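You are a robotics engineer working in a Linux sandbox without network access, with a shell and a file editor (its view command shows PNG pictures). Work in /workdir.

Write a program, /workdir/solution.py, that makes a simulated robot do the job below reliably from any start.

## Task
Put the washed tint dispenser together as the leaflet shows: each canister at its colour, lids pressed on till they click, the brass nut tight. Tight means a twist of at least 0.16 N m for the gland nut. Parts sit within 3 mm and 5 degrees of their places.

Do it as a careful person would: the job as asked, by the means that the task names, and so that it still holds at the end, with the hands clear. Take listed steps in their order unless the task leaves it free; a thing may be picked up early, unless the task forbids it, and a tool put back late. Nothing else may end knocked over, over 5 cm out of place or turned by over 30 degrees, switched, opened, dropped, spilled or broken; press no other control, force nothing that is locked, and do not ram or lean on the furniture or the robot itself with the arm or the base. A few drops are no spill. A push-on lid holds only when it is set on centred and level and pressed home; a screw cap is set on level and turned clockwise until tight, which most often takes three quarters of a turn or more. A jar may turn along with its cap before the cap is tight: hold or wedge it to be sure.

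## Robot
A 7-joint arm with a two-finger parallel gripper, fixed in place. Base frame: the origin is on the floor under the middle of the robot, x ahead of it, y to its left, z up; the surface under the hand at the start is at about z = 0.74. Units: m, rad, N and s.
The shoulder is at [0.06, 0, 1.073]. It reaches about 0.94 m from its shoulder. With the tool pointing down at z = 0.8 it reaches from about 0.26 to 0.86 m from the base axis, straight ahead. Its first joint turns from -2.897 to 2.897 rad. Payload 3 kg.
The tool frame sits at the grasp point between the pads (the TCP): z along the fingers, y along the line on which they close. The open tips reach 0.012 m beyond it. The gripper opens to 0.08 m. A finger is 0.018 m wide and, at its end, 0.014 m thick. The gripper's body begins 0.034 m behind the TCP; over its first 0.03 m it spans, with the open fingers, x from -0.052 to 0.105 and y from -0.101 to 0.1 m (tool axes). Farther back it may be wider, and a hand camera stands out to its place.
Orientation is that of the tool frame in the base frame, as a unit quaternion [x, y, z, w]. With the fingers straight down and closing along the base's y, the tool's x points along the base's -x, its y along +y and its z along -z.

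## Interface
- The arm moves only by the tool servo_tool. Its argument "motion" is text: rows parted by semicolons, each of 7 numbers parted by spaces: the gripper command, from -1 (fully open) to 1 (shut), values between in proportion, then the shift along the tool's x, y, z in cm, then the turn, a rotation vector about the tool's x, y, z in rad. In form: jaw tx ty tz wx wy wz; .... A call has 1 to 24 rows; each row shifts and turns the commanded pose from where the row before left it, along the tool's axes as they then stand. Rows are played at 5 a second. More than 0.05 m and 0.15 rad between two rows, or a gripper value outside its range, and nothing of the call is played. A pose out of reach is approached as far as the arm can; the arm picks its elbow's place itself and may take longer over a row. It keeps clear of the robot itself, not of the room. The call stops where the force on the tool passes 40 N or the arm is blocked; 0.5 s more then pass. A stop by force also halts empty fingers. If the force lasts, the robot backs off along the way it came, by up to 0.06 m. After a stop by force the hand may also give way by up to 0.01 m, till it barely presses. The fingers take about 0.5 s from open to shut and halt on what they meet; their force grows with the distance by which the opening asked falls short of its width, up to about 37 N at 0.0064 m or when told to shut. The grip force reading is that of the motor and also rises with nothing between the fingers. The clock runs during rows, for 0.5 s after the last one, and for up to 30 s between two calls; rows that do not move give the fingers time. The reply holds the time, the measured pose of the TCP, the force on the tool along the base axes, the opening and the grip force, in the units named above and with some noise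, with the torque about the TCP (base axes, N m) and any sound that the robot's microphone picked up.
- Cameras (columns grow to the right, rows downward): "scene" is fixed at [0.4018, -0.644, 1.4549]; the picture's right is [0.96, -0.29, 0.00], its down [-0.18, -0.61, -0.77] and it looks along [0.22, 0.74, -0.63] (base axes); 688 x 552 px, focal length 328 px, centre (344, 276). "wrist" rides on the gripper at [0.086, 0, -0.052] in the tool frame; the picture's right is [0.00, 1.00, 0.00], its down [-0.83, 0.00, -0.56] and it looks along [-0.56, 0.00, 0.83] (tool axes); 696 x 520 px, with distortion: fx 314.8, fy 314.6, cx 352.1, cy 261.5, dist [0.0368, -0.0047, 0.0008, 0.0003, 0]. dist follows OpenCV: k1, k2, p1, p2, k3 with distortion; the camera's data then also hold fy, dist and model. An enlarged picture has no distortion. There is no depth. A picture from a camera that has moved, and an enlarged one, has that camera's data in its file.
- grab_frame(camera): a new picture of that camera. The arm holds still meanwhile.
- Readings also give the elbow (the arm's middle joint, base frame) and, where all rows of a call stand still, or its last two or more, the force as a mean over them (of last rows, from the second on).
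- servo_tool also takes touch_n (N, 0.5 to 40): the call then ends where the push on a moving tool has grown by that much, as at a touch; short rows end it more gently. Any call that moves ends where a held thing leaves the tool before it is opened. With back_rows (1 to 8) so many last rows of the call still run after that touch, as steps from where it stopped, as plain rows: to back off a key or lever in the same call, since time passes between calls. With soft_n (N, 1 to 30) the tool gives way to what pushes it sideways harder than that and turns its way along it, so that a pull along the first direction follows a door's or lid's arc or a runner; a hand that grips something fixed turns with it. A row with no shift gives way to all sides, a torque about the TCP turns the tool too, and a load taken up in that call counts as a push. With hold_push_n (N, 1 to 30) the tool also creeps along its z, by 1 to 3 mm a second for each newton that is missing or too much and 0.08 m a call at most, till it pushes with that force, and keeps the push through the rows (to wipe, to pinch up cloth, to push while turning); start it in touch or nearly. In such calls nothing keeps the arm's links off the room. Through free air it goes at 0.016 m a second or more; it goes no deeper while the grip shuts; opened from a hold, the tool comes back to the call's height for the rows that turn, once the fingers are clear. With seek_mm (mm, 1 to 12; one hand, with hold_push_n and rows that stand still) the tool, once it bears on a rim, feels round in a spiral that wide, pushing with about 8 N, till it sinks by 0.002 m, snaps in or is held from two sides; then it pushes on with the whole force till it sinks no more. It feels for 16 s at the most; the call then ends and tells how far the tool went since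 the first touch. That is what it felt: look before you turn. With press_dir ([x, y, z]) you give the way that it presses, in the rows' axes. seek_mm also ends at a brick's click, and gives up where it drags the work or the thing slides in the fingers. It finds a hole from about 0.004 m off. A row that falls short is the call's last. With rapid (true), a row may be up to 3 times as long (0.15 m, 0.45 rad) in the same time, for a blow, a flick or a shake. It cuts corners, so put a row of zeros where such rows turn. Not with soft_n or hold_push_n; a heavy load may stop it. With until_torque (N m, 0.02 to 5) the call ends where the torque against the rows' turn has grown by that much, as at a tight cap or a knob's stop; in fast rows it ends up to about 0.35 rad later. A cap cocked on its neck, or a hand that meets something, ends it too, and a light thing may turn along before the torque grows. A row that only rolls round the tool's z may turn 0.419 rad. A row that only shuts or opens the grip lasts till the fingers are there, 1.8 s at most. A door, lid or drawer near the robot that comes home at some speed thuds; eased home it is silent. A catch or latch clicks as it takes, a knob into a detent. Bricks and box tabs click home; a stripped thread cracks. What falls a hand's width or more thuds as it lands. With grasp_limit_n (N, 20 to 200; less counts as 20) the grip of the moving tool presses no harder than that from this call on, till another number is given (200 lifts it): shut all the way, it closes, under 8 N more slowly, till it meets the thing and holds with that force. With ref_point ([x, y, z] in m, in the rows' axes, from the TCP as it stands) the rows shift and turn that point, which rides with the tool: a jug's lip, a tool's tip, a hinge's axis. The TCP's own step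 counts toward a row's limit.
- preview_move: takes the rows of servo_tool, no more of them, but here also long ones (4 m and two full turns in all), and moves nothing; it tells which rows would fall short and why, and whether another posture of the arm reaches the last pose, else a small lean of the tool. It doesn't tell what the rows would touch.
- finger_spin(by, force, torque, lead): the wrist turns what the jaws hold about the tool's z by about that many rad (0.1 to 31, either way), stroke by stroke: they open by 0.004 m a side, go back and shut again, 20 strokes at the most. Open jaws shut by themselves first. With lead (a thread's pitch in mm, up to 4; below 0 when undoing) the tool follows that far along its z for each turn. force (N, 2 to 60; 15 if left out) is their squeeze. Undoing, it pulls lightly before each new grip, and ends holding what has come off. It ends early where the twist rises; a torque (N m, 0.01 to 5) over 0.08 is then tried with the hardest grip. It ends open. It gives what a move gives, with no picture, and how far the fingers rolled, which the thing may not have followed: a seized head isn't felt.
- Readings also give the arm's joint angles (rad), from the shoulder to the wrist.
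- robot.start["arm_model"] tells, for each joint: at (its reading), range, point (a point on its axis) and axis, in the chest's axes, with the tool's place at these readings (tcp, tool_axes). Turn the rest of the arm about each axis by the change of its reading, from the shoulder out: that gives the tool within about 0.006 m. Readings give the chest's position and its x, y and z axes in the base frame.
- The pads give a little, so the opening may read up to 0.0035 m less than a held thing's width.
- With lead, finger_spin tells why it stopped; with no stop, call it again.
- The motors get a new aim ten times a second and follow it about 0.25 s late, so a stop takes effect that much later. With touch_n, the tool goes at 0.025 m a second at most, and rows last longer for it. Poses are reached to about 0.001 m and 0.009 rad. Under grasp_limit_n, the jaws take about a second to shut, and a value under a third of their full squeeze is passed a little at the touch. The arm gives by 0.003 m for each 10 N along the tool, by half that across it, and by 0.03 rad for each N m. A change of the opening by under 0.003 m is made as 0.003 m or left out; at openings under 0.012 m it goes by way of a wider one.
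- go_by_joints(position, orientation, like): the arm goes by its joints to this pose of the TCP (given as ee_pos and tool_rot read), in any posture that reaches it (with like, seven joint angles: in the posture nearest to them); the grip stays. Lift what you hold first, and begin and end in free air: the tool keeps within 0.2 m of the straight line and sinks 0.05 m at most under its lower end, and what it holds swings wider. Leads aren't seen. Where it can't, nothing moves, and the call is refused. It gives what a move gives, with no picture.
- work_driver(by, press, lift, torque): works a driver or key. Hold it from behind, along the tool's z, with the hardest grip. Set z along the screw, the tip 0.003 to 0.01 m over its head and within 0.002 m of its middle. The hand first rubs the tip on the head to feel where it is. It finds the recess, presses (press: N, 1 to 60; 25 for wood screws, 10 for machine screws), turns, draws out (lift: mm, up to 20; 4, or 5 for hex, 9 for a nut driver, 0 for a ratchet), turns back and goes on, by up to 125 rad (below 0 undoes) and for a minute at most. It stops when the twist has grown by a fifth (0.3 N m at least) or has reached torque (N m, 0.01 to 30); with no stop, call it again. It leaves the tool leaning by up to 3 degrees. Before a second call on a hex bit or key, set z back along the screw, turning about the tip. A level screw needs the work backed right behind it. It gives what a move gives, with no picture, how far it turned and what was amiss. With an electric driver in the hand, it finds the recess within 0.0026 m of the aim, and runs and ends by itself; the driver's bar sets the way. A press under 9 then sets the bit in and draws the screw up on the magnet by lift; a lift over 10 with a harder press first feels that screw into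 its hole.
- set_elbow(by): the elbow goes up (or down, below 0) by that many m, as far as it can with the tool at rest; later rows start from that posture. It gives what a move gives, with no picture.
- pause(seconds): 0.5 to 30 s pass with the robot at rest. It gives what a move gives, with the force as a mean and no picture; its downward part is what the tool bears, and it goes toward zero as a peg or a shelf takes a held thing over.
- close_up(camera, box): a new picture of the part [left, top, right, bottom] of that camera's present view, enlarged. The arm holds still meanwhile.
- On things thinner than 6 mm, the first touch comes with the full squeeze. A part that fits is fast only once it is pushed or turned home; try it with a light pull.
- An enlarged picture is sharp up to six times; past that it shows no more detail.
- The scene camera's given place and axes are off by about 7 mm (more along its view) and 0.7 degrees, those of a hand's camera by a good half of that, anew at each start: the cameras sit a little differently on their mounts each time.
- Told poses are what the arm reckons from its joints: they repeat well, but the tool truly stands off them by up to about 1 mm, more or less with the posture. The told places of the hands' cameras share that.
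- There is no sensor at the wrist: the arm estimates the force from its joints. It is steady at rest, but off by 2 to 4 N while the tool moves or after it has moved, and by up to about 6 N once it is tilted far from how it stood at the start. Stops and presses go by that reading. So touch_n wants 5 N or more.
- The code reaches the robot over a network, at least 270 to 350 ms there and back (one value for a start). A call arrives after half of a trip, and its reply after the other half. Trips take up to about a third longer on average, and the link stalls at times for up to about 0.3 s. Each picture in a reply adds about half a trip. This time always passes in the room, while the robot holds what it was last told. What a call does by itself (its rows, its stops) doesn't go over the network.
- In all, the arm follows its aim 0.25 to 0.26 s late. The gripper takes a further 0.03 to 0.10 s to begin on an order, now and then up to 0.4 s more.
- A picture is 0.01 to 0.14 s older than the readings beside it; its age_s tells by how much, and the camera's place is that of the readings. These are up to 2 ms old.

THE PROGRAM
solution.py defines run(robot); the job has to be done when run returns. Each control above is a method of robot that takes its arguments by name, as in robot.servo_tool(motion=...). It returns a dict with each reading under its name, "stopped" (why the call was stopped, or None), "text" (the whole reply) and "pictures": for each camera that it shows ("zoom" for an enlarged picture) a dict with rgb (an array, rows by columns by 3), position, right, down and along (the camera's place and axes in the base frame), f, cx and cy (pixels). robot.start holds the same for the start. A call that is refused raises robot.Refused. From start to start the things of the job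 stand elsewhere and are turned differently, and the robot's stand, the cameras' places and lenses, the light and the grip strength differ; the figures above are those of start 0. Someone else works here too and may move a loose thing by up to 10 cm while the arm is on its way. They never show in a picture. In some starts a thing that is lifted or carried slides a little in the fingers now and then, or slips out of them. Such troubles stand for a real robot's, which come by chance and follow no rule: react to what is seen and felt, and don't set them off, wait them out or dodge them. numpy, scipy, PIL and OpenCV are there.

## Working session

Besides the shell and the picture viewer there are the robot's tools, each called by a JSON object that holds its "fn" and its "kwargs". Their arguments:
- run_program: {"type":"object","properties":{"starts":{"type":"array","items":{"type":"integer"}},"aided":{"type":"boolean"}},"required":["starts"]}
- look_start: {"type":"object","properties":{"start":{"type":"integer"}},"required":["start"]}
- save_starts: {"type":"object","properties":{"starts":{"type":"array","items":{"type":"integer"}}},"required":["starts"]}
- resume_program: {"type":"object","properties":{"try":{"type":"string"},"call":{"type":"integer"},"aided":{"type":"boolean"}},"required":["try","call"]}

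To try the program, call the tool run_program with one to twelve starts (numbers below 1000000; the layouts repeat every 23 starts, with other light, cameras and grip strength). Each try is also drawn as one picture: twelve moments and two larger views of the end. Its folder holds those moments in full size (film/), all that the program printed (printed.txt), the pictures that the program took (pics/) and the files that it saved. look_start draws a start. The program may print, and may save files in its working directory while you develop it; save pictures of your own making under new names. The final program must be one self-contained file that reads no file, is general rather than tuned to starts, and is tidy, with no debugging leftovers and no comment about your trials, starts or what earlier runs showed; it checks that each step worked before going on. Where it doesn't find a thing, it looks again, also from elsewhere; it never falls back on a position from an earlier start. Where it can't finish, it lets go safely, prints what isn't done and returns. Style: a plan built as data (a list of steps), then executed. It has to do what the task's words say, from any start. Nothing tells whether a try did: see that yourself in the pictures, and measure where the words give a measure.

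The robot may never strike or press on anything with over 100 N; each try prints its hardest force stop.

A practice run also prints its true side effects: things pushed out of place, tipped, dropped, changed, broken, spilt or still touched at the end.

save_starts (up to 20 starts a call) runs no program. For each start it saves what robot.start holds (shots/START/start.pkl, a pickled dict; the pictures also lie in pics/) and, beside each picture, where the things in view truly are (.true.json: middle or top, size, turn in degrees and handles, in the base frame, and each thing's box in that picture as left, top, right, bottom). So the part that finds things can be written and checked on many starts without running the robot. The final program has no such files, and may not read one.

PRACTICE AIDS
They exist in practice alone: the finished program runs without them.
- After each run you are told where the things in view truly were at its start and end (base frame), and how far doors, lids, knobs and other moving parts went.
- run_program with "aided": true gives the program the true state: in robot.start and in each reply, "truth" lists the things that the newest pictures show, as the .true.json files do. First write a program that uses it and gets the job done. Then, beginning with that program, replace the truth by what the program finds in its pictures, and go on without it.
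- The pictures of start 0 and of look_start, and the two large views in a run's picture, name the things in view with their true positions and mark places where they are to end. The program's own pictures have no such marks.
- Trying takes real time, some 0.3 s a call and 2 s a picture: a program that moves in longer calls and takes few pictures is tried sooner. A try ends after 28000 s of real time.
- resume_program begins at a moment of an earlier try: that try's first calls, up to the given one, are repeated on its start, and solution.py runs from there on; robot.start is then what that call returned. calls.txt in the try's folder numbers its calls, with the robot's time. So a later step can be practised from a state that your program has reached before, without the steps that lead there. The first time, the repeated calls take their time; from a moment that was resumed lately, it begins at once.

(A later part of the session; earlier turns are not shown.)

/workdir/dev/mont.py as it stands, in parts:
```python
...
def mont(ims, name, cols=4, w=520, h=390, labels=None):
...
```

View /workdir/pics/a.png

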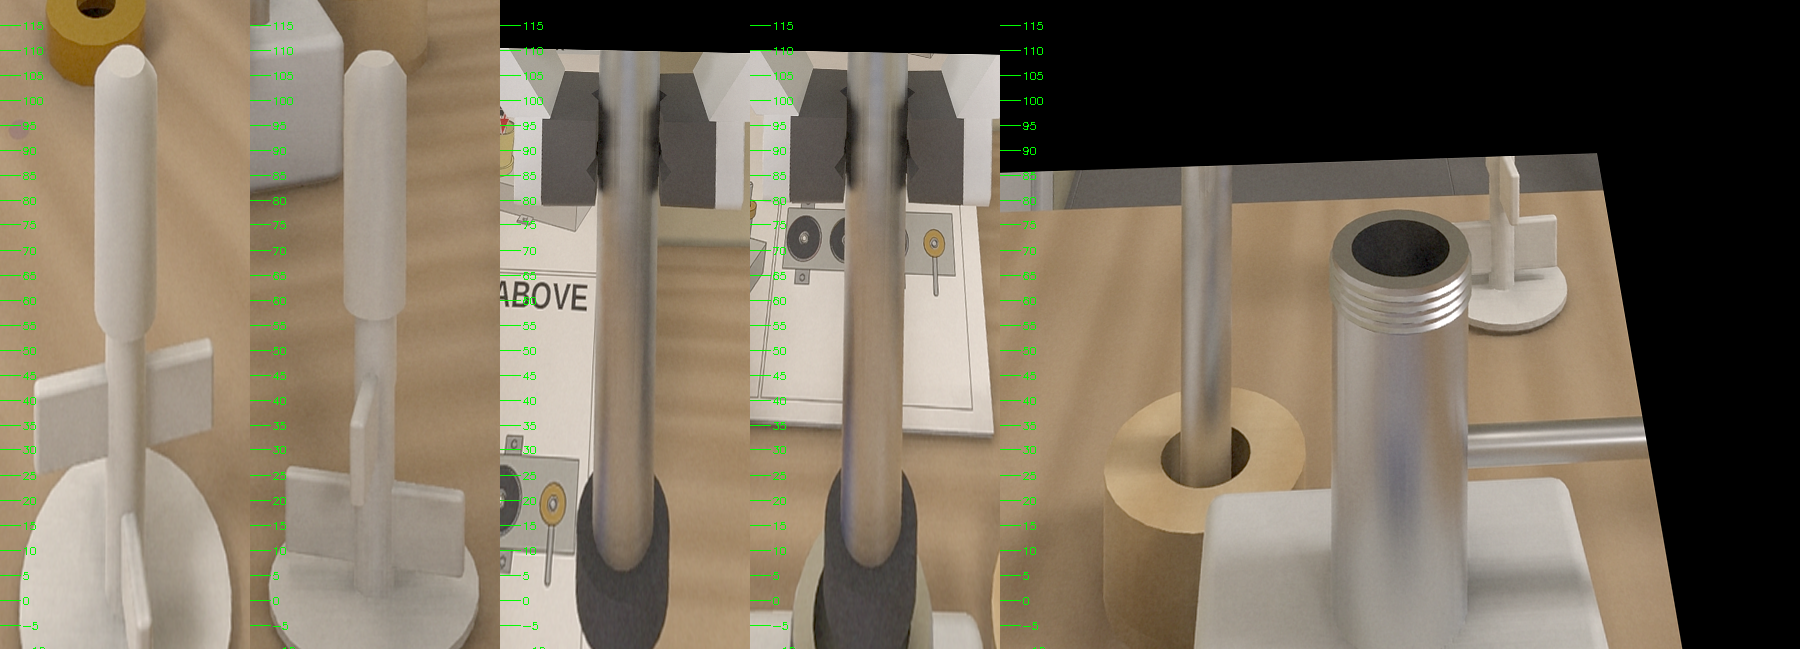

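View /workdir/pics/b.png

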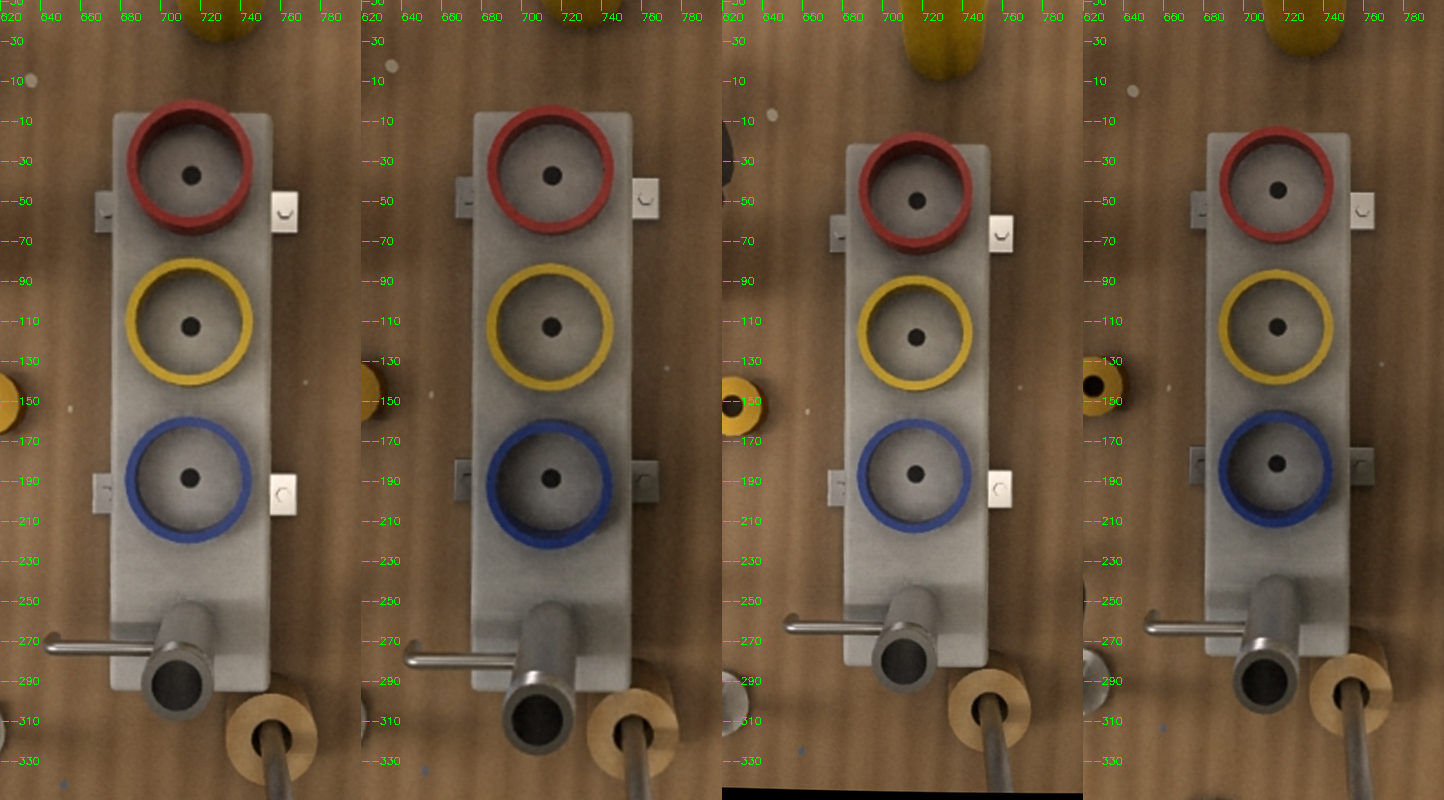

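```bash
cd /workdir && ls && ls dev runs && cat dev/lib0.py && cat dev/vis0.py
```

```text
dev
pics
runs
shots
solution.py
start0
dev:
ba.py
e1.py
e2.py
e3.py
e4.py
e5.py
e6.py
e7.py
e8.py
lib0.py
m1.py
m2.py
m3.py
mont.py
vis0.py

runs:
002_start1
004_start1
005_start1
006_start1
007_start1
008_start1
009_start1
010_start1
011_start1
012_start1
013_start1
014_start1
import numpy as np, cv2, time, pickle
from scipy.spatial.transform import Rotation as Rot
np.set_printoptions(precision=4, suppress=True, linewidth=160)
def down(yaw, lean=None):
    """tool pointing down, its -x along the heading yaw"""
    R = Rot.from_euler('z', yaw).as_matrix() @ np.diag([-1., 1, -1])
    if lean is not None: R = Rot.from_rotvec(lean).as_matrix() @ R
    return R
class Arm:
    def __init__(s, robot):
        s.r = robot; s.last = robot.start; s.jaw = -1.0
        s.p = np.array(robot.start['ee_pos']); s.R = Rot.from_quat(robot.start['tool_rot']).as_matrix()
    def upd(s, rep):
        s.last = rep; s.p = np.array(rep['ee_pos']); s.R = Rot.from_quat(rep['tool_rot']).as_matrix(); return rep
    def rows(s, p, R, step=0.045, turn=0.14, jaw=None):
        jaw = s.jaw if jaw is None else jaw
        w = Rot.from_matrix(s.R.T @ R).as_rotvec(); d = np.array(p) - s.p
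        n = int(max(1, np.ceil(np.linalg.norm(d)/step), np.ceil(np.linalg.norm(w)/turn)))
        out = []; Rc = s.R.copy()
        for i in range(n):
            out.append([jaw, *(Rc.T @ d / n * 100), *(w/n)]); Rc = Rc @ Rot.from_rotvec(w/n).as_matrix()
        return out
    def play(s, rows, **kw):
        return s.upd(s.r.servo_tool(motion='; '.join(' '.join(f'{v:.5f}' for v in r) for r in rows), **kw))
    def go(s, p, R=None, step=0.045, **kw):
        R = s.R if R is None else R
        rows = s.rows(p, R, step)
        for i in range(0, len(rows), 24):
            rep = s.play(rows[i:i+24], **kw)
        return rep
CAM_T=np.array([0.086,0,-0.052]); CAM_A=np.array([-0.5622,0,0.827])
def look_pose(target, dist, yaw, pitch):
    """camera at dist from the target, looking at it; pitch = angle of the view from the vertical"""
    R = Rot.from_euler('z', yaw).as_matrix() @ Rot.from_euler('y', -(pitch-0.597)).as_matrix() @ np.diag([-1.,1,-1])
    return np.array(target) - R@CAM_A*dist - R@CAM_T, R
def proj(pic, P):
    d=np.array(P)-pic['position']; z=d@pic['along']
    return np.array([pic['cx']+pic['f']*(d@pic['right'])/z, pic['cy']+pic['f']*(d@pic['down'])/z]), z
LOG=[]
def shot(a, tag, target=None, size=None, cam='wrist'):
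    rep=a.r.grab_frame(camera=cam); pic=rep['pictures'][cam]
    LOG.append((tag,cam,pic,a.p.copy(),a.R.copy(),a.last.get('joint angles')))
    if target is not None:
        for t in np.atleast_2d(target):
            c,z=proj(pic,t); h=size*pic['f']/z/2; H,W=pic['rgb'].shape[:2]
            box=[max(0,c[0]-h*1.33),max(0,c[1]-h),min(W,c[0]+h*1.33),min(H,c[1]+h)]
            try:
                z=a.r.close_up(camera=cam,box=[int(b) for b in box])['pictures']['zoom']
                LOG.append((tag,'zoom',z,a.p.copy(),a.R.copy(),a.last.get('joint angles')))
            except Exception as e: print(tag,e)
    return rep
def dump(): pickle.dump(LOG,open('log.pkl','wb'))
class Arm2(Arm):
    def __init__(s,robot):
        super().__init__(robot); s.cp=s.p.copy(); s.cR=s.R.copy()
    def rows(s,p,R,step=0.04,turn=0.14,jaw=None):
        a,b=s.p,s.R; s.p,s.R=s.cp,s.cR; r=super().rows(p,R,step,turn,jaw); s.p,s.R=a,b; return r
    def go(s,p,R=None,step=0.04,**kw):
        R=s.cR if R is None else R; rows=s.rows(p,R,step)
        for i in range(0,len(rows),24):
            rep=s.play(rows[i:i+24],**kw)
            if rep['stopped']: break
        s.cp,s.cR=np.array(p,float),R
        if rep['stopped']: s.cp=s.p.copy()
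        elif not kw: s.cp=s.cp+0.5*(s.p-s.cp)
        return rep
    def grip(s,w,**kw):
        s.jaw=1-2*w/0.08; return s.play([[s.jaw,0,0,0,0,0,0]]*2,**kw)
    def push(s,n,rows=3,**kw):
        rep=s.play([[s.jaw,0,0,0,0,0,0]]*rows,hold_push_n=n,**kw); s.cp=s.p.copy(); return rep
def say(tag,rep):
    std=('stopped','text','time','ee_pos','tool_rot','force','ft_torque','gripper_width','gripper_force','joint angles','elbow',"joints allow a turn about the tool's z of",'chest position','chest axes','truth','pictures','arm_model','stops so far')
    print(tag,rep['time'],rep['ee_pos'],'F',rep['force'],'T',rep['ft_torque'],'w',rep['gripper_width'],rep['gripper_force'],rep['stopped'],{k:v for k,v in rep.items() if k not in std})
def truth(a,name):
    rep=a.r.grab_frame(camera='scene')
    for t in rep.get('truth',[]):
        if name in t['name']: print('   ',t)
import numpy as np, cv2
from scipy.spatial.transform import Rotation as Rot
from scipy.optimize import least_squares
from scipy.ndimage import map_coordinates, gaussian_filter1d
np.set_printoptions(precision=4, suppress=True, linewidth=160)
class View:
    def __init__(s,pic):
        s.rgb=pic['rgb']; s.img=cv2.GaussianBlur(np.sqrt(pic['rgb'].astype(np.float32)+8),(0,0),0.8)
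        U,_,Vt=np.linalg.svd(np.c_[pic['right'],pic['down'],pic['along']]); s.R0=U@Vt; s.p0=np.array(pic['position'])
        s.f=np.array([pic['f'],pic.get('fy',pic['f'])]); s.c=np.array([pic['cx'],pic['cy']]); s.dist=pic.get('dist'); s.mount(np.zeros(6))
    def mount(s,x): s.R=s.R0@Rot.from_rotvec(x[3:6]).as_matrix(); s.p=s.p0+s.R0@x[:3]
    def project(s,P):
        q=(P-s.p)@s.R; n=q[...,:2]/q[...,2:]
        if s.dist is not None:
            k1,k2,p1,p2,k3=s.dist; x,y=n[...,0],n[...,1]; r=x*x+y*y; g=1+r*(k1+r*(k2+r*k3))
            n=np.stack([x*g+2*p1*x*y+p2*(r+2*x*x),y*g+p1*(r+2*y*y)+2*p2*x*y],-1)
        return n*s.f+s.c-OFF
    def ray(s,uv):
        n=(np.array(uv,float)+OFF-s.c)/s.f; d=s.R@np.r_[n,1]; return d/np.linalg.norm(d)
    def edges(s,uv,nrm,reach):
        t=np.arange(-reach-1,reach+1.01,0.5); tan=nrm[:,::-1]*[1,-1]
        prof=0
        for k in (-1.5,0,1.5):
            q=(uv[:,None]+t[None,:,None]*nrm[:,None]+k*tan[:,None]).astype(np.float32)
            prof=prof+cv2.remap(s.img,q[...,0],q[...,1],cv2.INTER_LINEAR,borderMode=cv2.BORDER_REPLICATE)/3
        g=np.linalg.norm(prof[:,2:]-prof[:,:-2],axis=2); t=t[1:-1]
        i=np.clip(np.argmax(g,1),1,len(t)-2); r=np.arange(len(i)); a,b,c=g[r,i-1],g[r,i],g[r,i+1]
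        ok=(b>=a)&(b>=c)&(b>0.12)&(uv>2).all(1)&(uv<np.array(s.img.shape[1::-1])-3).all(1)
        return t[i]+0.25*(a-c)/np.minimum(a-2*b+c,-1e-6),b*ok
OFF=0.5
def circle(c,r,n=60):
    a=np.arange(n)*2*np.pi/n; return np.array(c)+r*np.c_[np.cos(a),np.sin(a),0*a], np.c_[-np.sin(a),np.cos(a),0*a]
def fit(views,model,x0,reaches,scale=1e-3,prior=None):
    """model(x,view)->(P,T); may set the mount"""
    x=np.array(x0,float)
    for reach in reaches:
        obs=[]
        for v in views:
            P,T=model(x,v); uv=v.project(P); t=v.project(P+1e-4*T)-uv; n=t[:,::-1]*[1,-1]/np.linalg.norm(t,axis=1)[:,None]
            k=v.f[0]/np.linalg.norm(P.mean(0)-v.p)/1000
            d,w=v.edges(uv,n,max(2,round(reach*k))); obs.append((uv+d[:,None]*n,n,np.minimum(w,0.5)*2/k))
        def res(x): return np.concatenate([np.sum((v.project(model(x,v)[0])-e)*n,1)*w for v,(e,n,w) in zip(views,obs)]+([prior(x)] if prior else []))
        x=least_squares(res,x,loss='cauchy',f_scale=max(reach/5,0.1),x_scale=scale,max_nfev=12).x
    r=res(x); return x,np.median(np.abs(r[r!=0]))
def draw(v,P):
    im=v.rgb.copy()
    for u in v.project(P): cv2.circle(im,tuple(np.int32(np.round(u*16))),16,(0,255,0),-1,cv2.LINE_AA,4)
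    return im
def tri(pairs):
    A=0;b=0
    for v,uv in pairs:
        d=v.ray(uv); M=np.eye(3)-np.outer(d,d); A=A+M; b=b+M@v.p
    return np.linalg.solve(A,b)
```

View /workdir/start0/pics/000_scene.png

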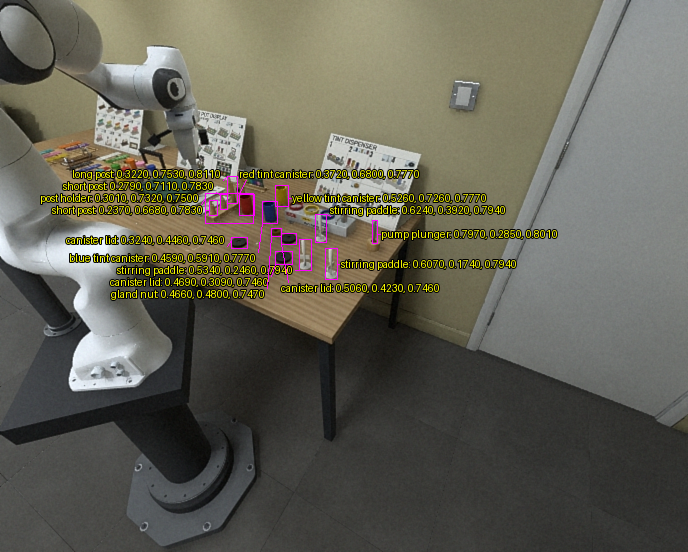

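View /workdir/start0/pics/000_wrist.png

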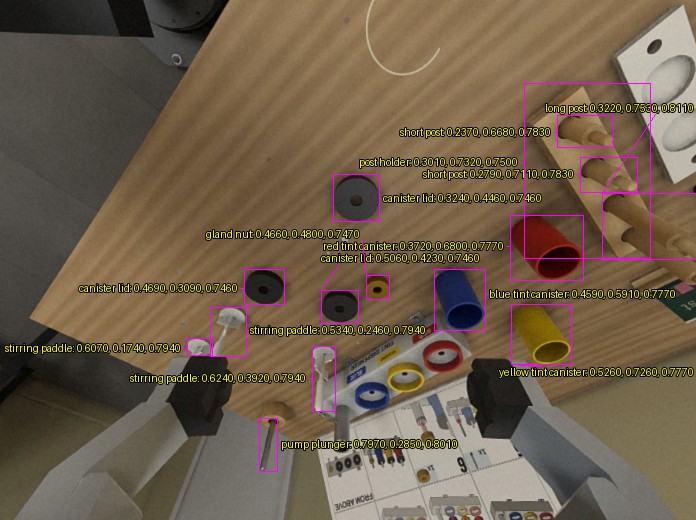

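```bash
cd /workdir && cat dev/mont.py && python -c "
import sys; sys.path.insert(0,'dev')
from mont import mont
import pickle, numpy as np
ims=[];lab=[]
for s in range(23):
    st=pickle.load(open(f'shots/{s}/start.pkl','rb'))
    ims.append(st['pictures']['wrist']['rgb']); lab.append(str(s))
    print(s, st['ee_pos'], st['tool_rot'], st['pictures']['scene']['position'], st['chest position'], st['joint angles'])
mont(ims[:12],'pics/w0.png',4,464,347,lab[:12]); mont(ims[12:],'pics/w1.png',4,464,347,lab[12:])
print(st.keys())
"
```

```text
import cv2, numpy as np
def mont(ims, name, cols=4, w=520, h=390, labels=None):
    out=[]
    for i,im in enumerate(ims):
        s=min(w/im.shape[1],h/im.shape[0]); im=cv2.resize(im,None,fx=s,fy=s,interpolation=cv2.INTER_AREA if s<1 else cv2.INTER_CUBIC)
        t=np.zeros((h,w,3),np.uint8); t[:min(h,im.shape[0]),:min(w,im.shape[1])]=im[:h,:w]
        cv2.putText(t,str(labels[i] if labels else i),(4,18),0,0.6,(255,255,0),2); out.append(t)
    while len(out)%cols: out.append(np.zeros((h,w,3),np.uint8))
    cv2.imwrite(name,np.vstack([np.hstack(out[i:i+cols]) for i in range(0,len(out),cols)])[:,:,::-1])
0 [0.2555, 0.441, 1.0654] [0.0, 1.0, 0.0, 0.0] [ 0.4018 -0.644   1.4549] [0.0001, -0.0001, 1.0727] [1.148, -0.187, 0.005, 2.297, 0.0, 1.031, 1.154]
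1 [0.24, -0.3062, 1.0772] [0.0, 1.0, -0.001, 0.0] [ 0.4005 -0.4967  1.4532] [0.0, -0.0002, 1.073] [-0.984, -0.614, -0.051, 2.639, -0.031, 1.114, -1.012]
2 [0.1275, 0.5128, 1.0445] [0.0, 1.0, 0.0, 0.0] [0.3982 0.4988 1.4518] [0.0003, 0.0, 1.073] [1.381, -0.061, 0.059, 2.213, 0.005, 0.99, 1.436]
3 [0.4296, 0.2991, 1.1088] [0.001, 1.0, 0.0, 0.0] [0.2247 0.6463 1.2941] [-0.0, 0.0001, 1.0729] [0.649, -0.244, 0.028, 2.243, 0.007, 1.143, 0.675]
4 [0.2036, 0.3981, 1.0536] [0.0, 1.0, 0.001, 0.0] [0.054  0.6494 1.4536] [0.0001, -0.0001, 1.0731] [1.201, -0.358, 0.023, 2.498, 0.01, 1.0, 1.216]
5 [0.418, -0.0724, 1.0759] [0.001, 1.0, 0.001, 0.0] [ 0.3993 -0.4964  1.4527] [-0.0, -0.0, 1.0732] [-0.182, -0.574, -0.017, 2.615, -0.007, 1.101, -0.192]
6 [0.4439, -0.1954, 1.0482] [0.0, 1.0, 0.0, 0.0] [ 0.0554 -0.6455  1.2965] [0.0001, -0.0001, 1.073] [-0.002, -0.361, -0.449, 2.478, -0.183, 0.998, -0.325]
7 [0.3948, -0.2442, 1.0623] [0.0, 1.0, 0.0, 0.0] [0.0556 0.4969 1.4555] [0.0, 0.0002, 1.073] [-0.096, -0.45, -0.501, 2.499, -0.243, 1.056, -0.433]
8 [0.3999, 0.0617, 1.1319] [0.0, 1.0, 0.001, 0.0] [0.225  0.4966 1.2951] [0.0, -0.0001, 1.0729] [0.152, -0.677, 0.023, 2.541, 0.016, 1.278, 0.166]
9 [0.4349, 0.2972, 1.0949] [0.001, 1.0, 0.0, 0.0] [0.225  0.498  1.2945] [-0.0, 0.0, 1.0732] [0.648, -0.225, 0.021, 2.257, 0.005, 1.11, 0.667]
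10 [0.1409, 0.4728, 1.082] [-0.001, 1.0, 0.0, -0.002] [0.3987 0.5003 1.4525] [-0.0001, -0.0, 1.0731] [1.379, -0.209, 0.019, 2.276, 0.009, 1.075, 1.393]
11 [0.4508, 0.0203, 1.0571] [-0.001, 1.0, 0.0, 0.001] [0.221  0.4958 1.4537] [0.0003, -0.0001, 1.0729] [0.047, -0.466, 0.005, 2.581, 0.002, 1.025, 0.049]
12 [0.3622, 0.301, 1.1096] [0.0, 1.0, 0.0, 0.0] [0.3991 0.4983 1.4526] [0.0001, 0.0003, 1.073] [0.775, -0.396, 0.009, 2.384, 0.003, 1.155, 0.78]
13 [0.397, 0.1042, 1.106] [0.001, 1.0, -0.001, 0.0] [0.0504 0.6448 1.4544] [-0.0, -0.0001, 1.0731] [0.281, -0.641, 0.017, 2.583, 0.01, 1.199, 0.293]
14 [0.2167, -0.3075, 1.0781] [-0.001, 1.0, 0.0, 0.0] [ 0.3989 -0.4964  1.4534] [0.0001, -0.0, 1.0731] [-1.045, -0.649, -0.051, 2.662, -0.033, 1.129, -1.072]
15 [0.4112, 0.1237, 1.0959] [0.0, 1.0, 0.0, 0.0] [0.0558 0.497  1.2956] [0.0001, -0.0, 1.073] [0.319, -0.565, 0.017, 2.557, 0.01, 1.152, 0.33]
16 [0.4306, 0.223, 1.0695] [-0.001, 1.0, 0.0, 0.0] [ 0.0562 -0.645   1.4588] [0.0002, 0.0001, 1.073] [0.51, -0.344, 0.031, 2.44, 0.012, 1.045, 0.531]
17 [0.265, -0.2057, 1.1116] [0.001, 1.0, 0.001, -0.001] [0.2253 0.4956 1.4556] [0.0001, -0.0, 1.0727] [-0.695, -0.876, -0.075, 2.707, -0.059, 1.312, -0.724]
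18 [0.4298, -0.0943, 1.1007] [0.0, 1.0, 0.0, 0.0] [0.4003 0.4946 1.4545] [0.0, 0.0001, 1.0727] [-0.222, -0.539, -0.024, 2.524, -0.014, 1.155, -0.237]
19 [0.4838, -0.0352, 1.048] [-0.001, 1.0, 0.0, -0.001] [ 0.4043 -0.4976  1.4541] [-0.0001, -0.0, 1.073] [-0.051, -0.342, -0.031, 2.498, -0.012, 0.986, -0.075]
20 [0.3544, -0.3308, 1.0785] [-0.001, 1.0, 0.001, -0.001] [0.4021 0.4935 1.2962] [-0.0001, 0.0001, 1.073] [0.059, -0.48, -0.822, 2.379, -0.382, 1.136, -0.536]
21 [0.4543, 0.2898, 1.1356] [0.0, 1.0, 0.0, 0.0] [0.0562 0.5006 1.2954] [-0.0001, -0.0001, 1.073] [0.613, -0.216, 0.019, 2.143, 0.003, 1.213, 0.63]
22 [0.487, -0.197, 1.0463] [0.0, 1.0, -0.001, 0.0] [0.4001 0.4944 1.4547] [-0.0001, -0.0, 1.0731] [0.272, -0.26, -0.677, 2.361, -0.195, 0.993, -0.281]
dict_keys(['stopped', 'text', 'time', 'ee_pos', 'tool_rot', 'force', 'ft_torque', 'gripper_width', 'gripper_force', 'joint angles', 'elbow', 'chest position', 'chest axes', 'pictures', 'arm_model'])
```

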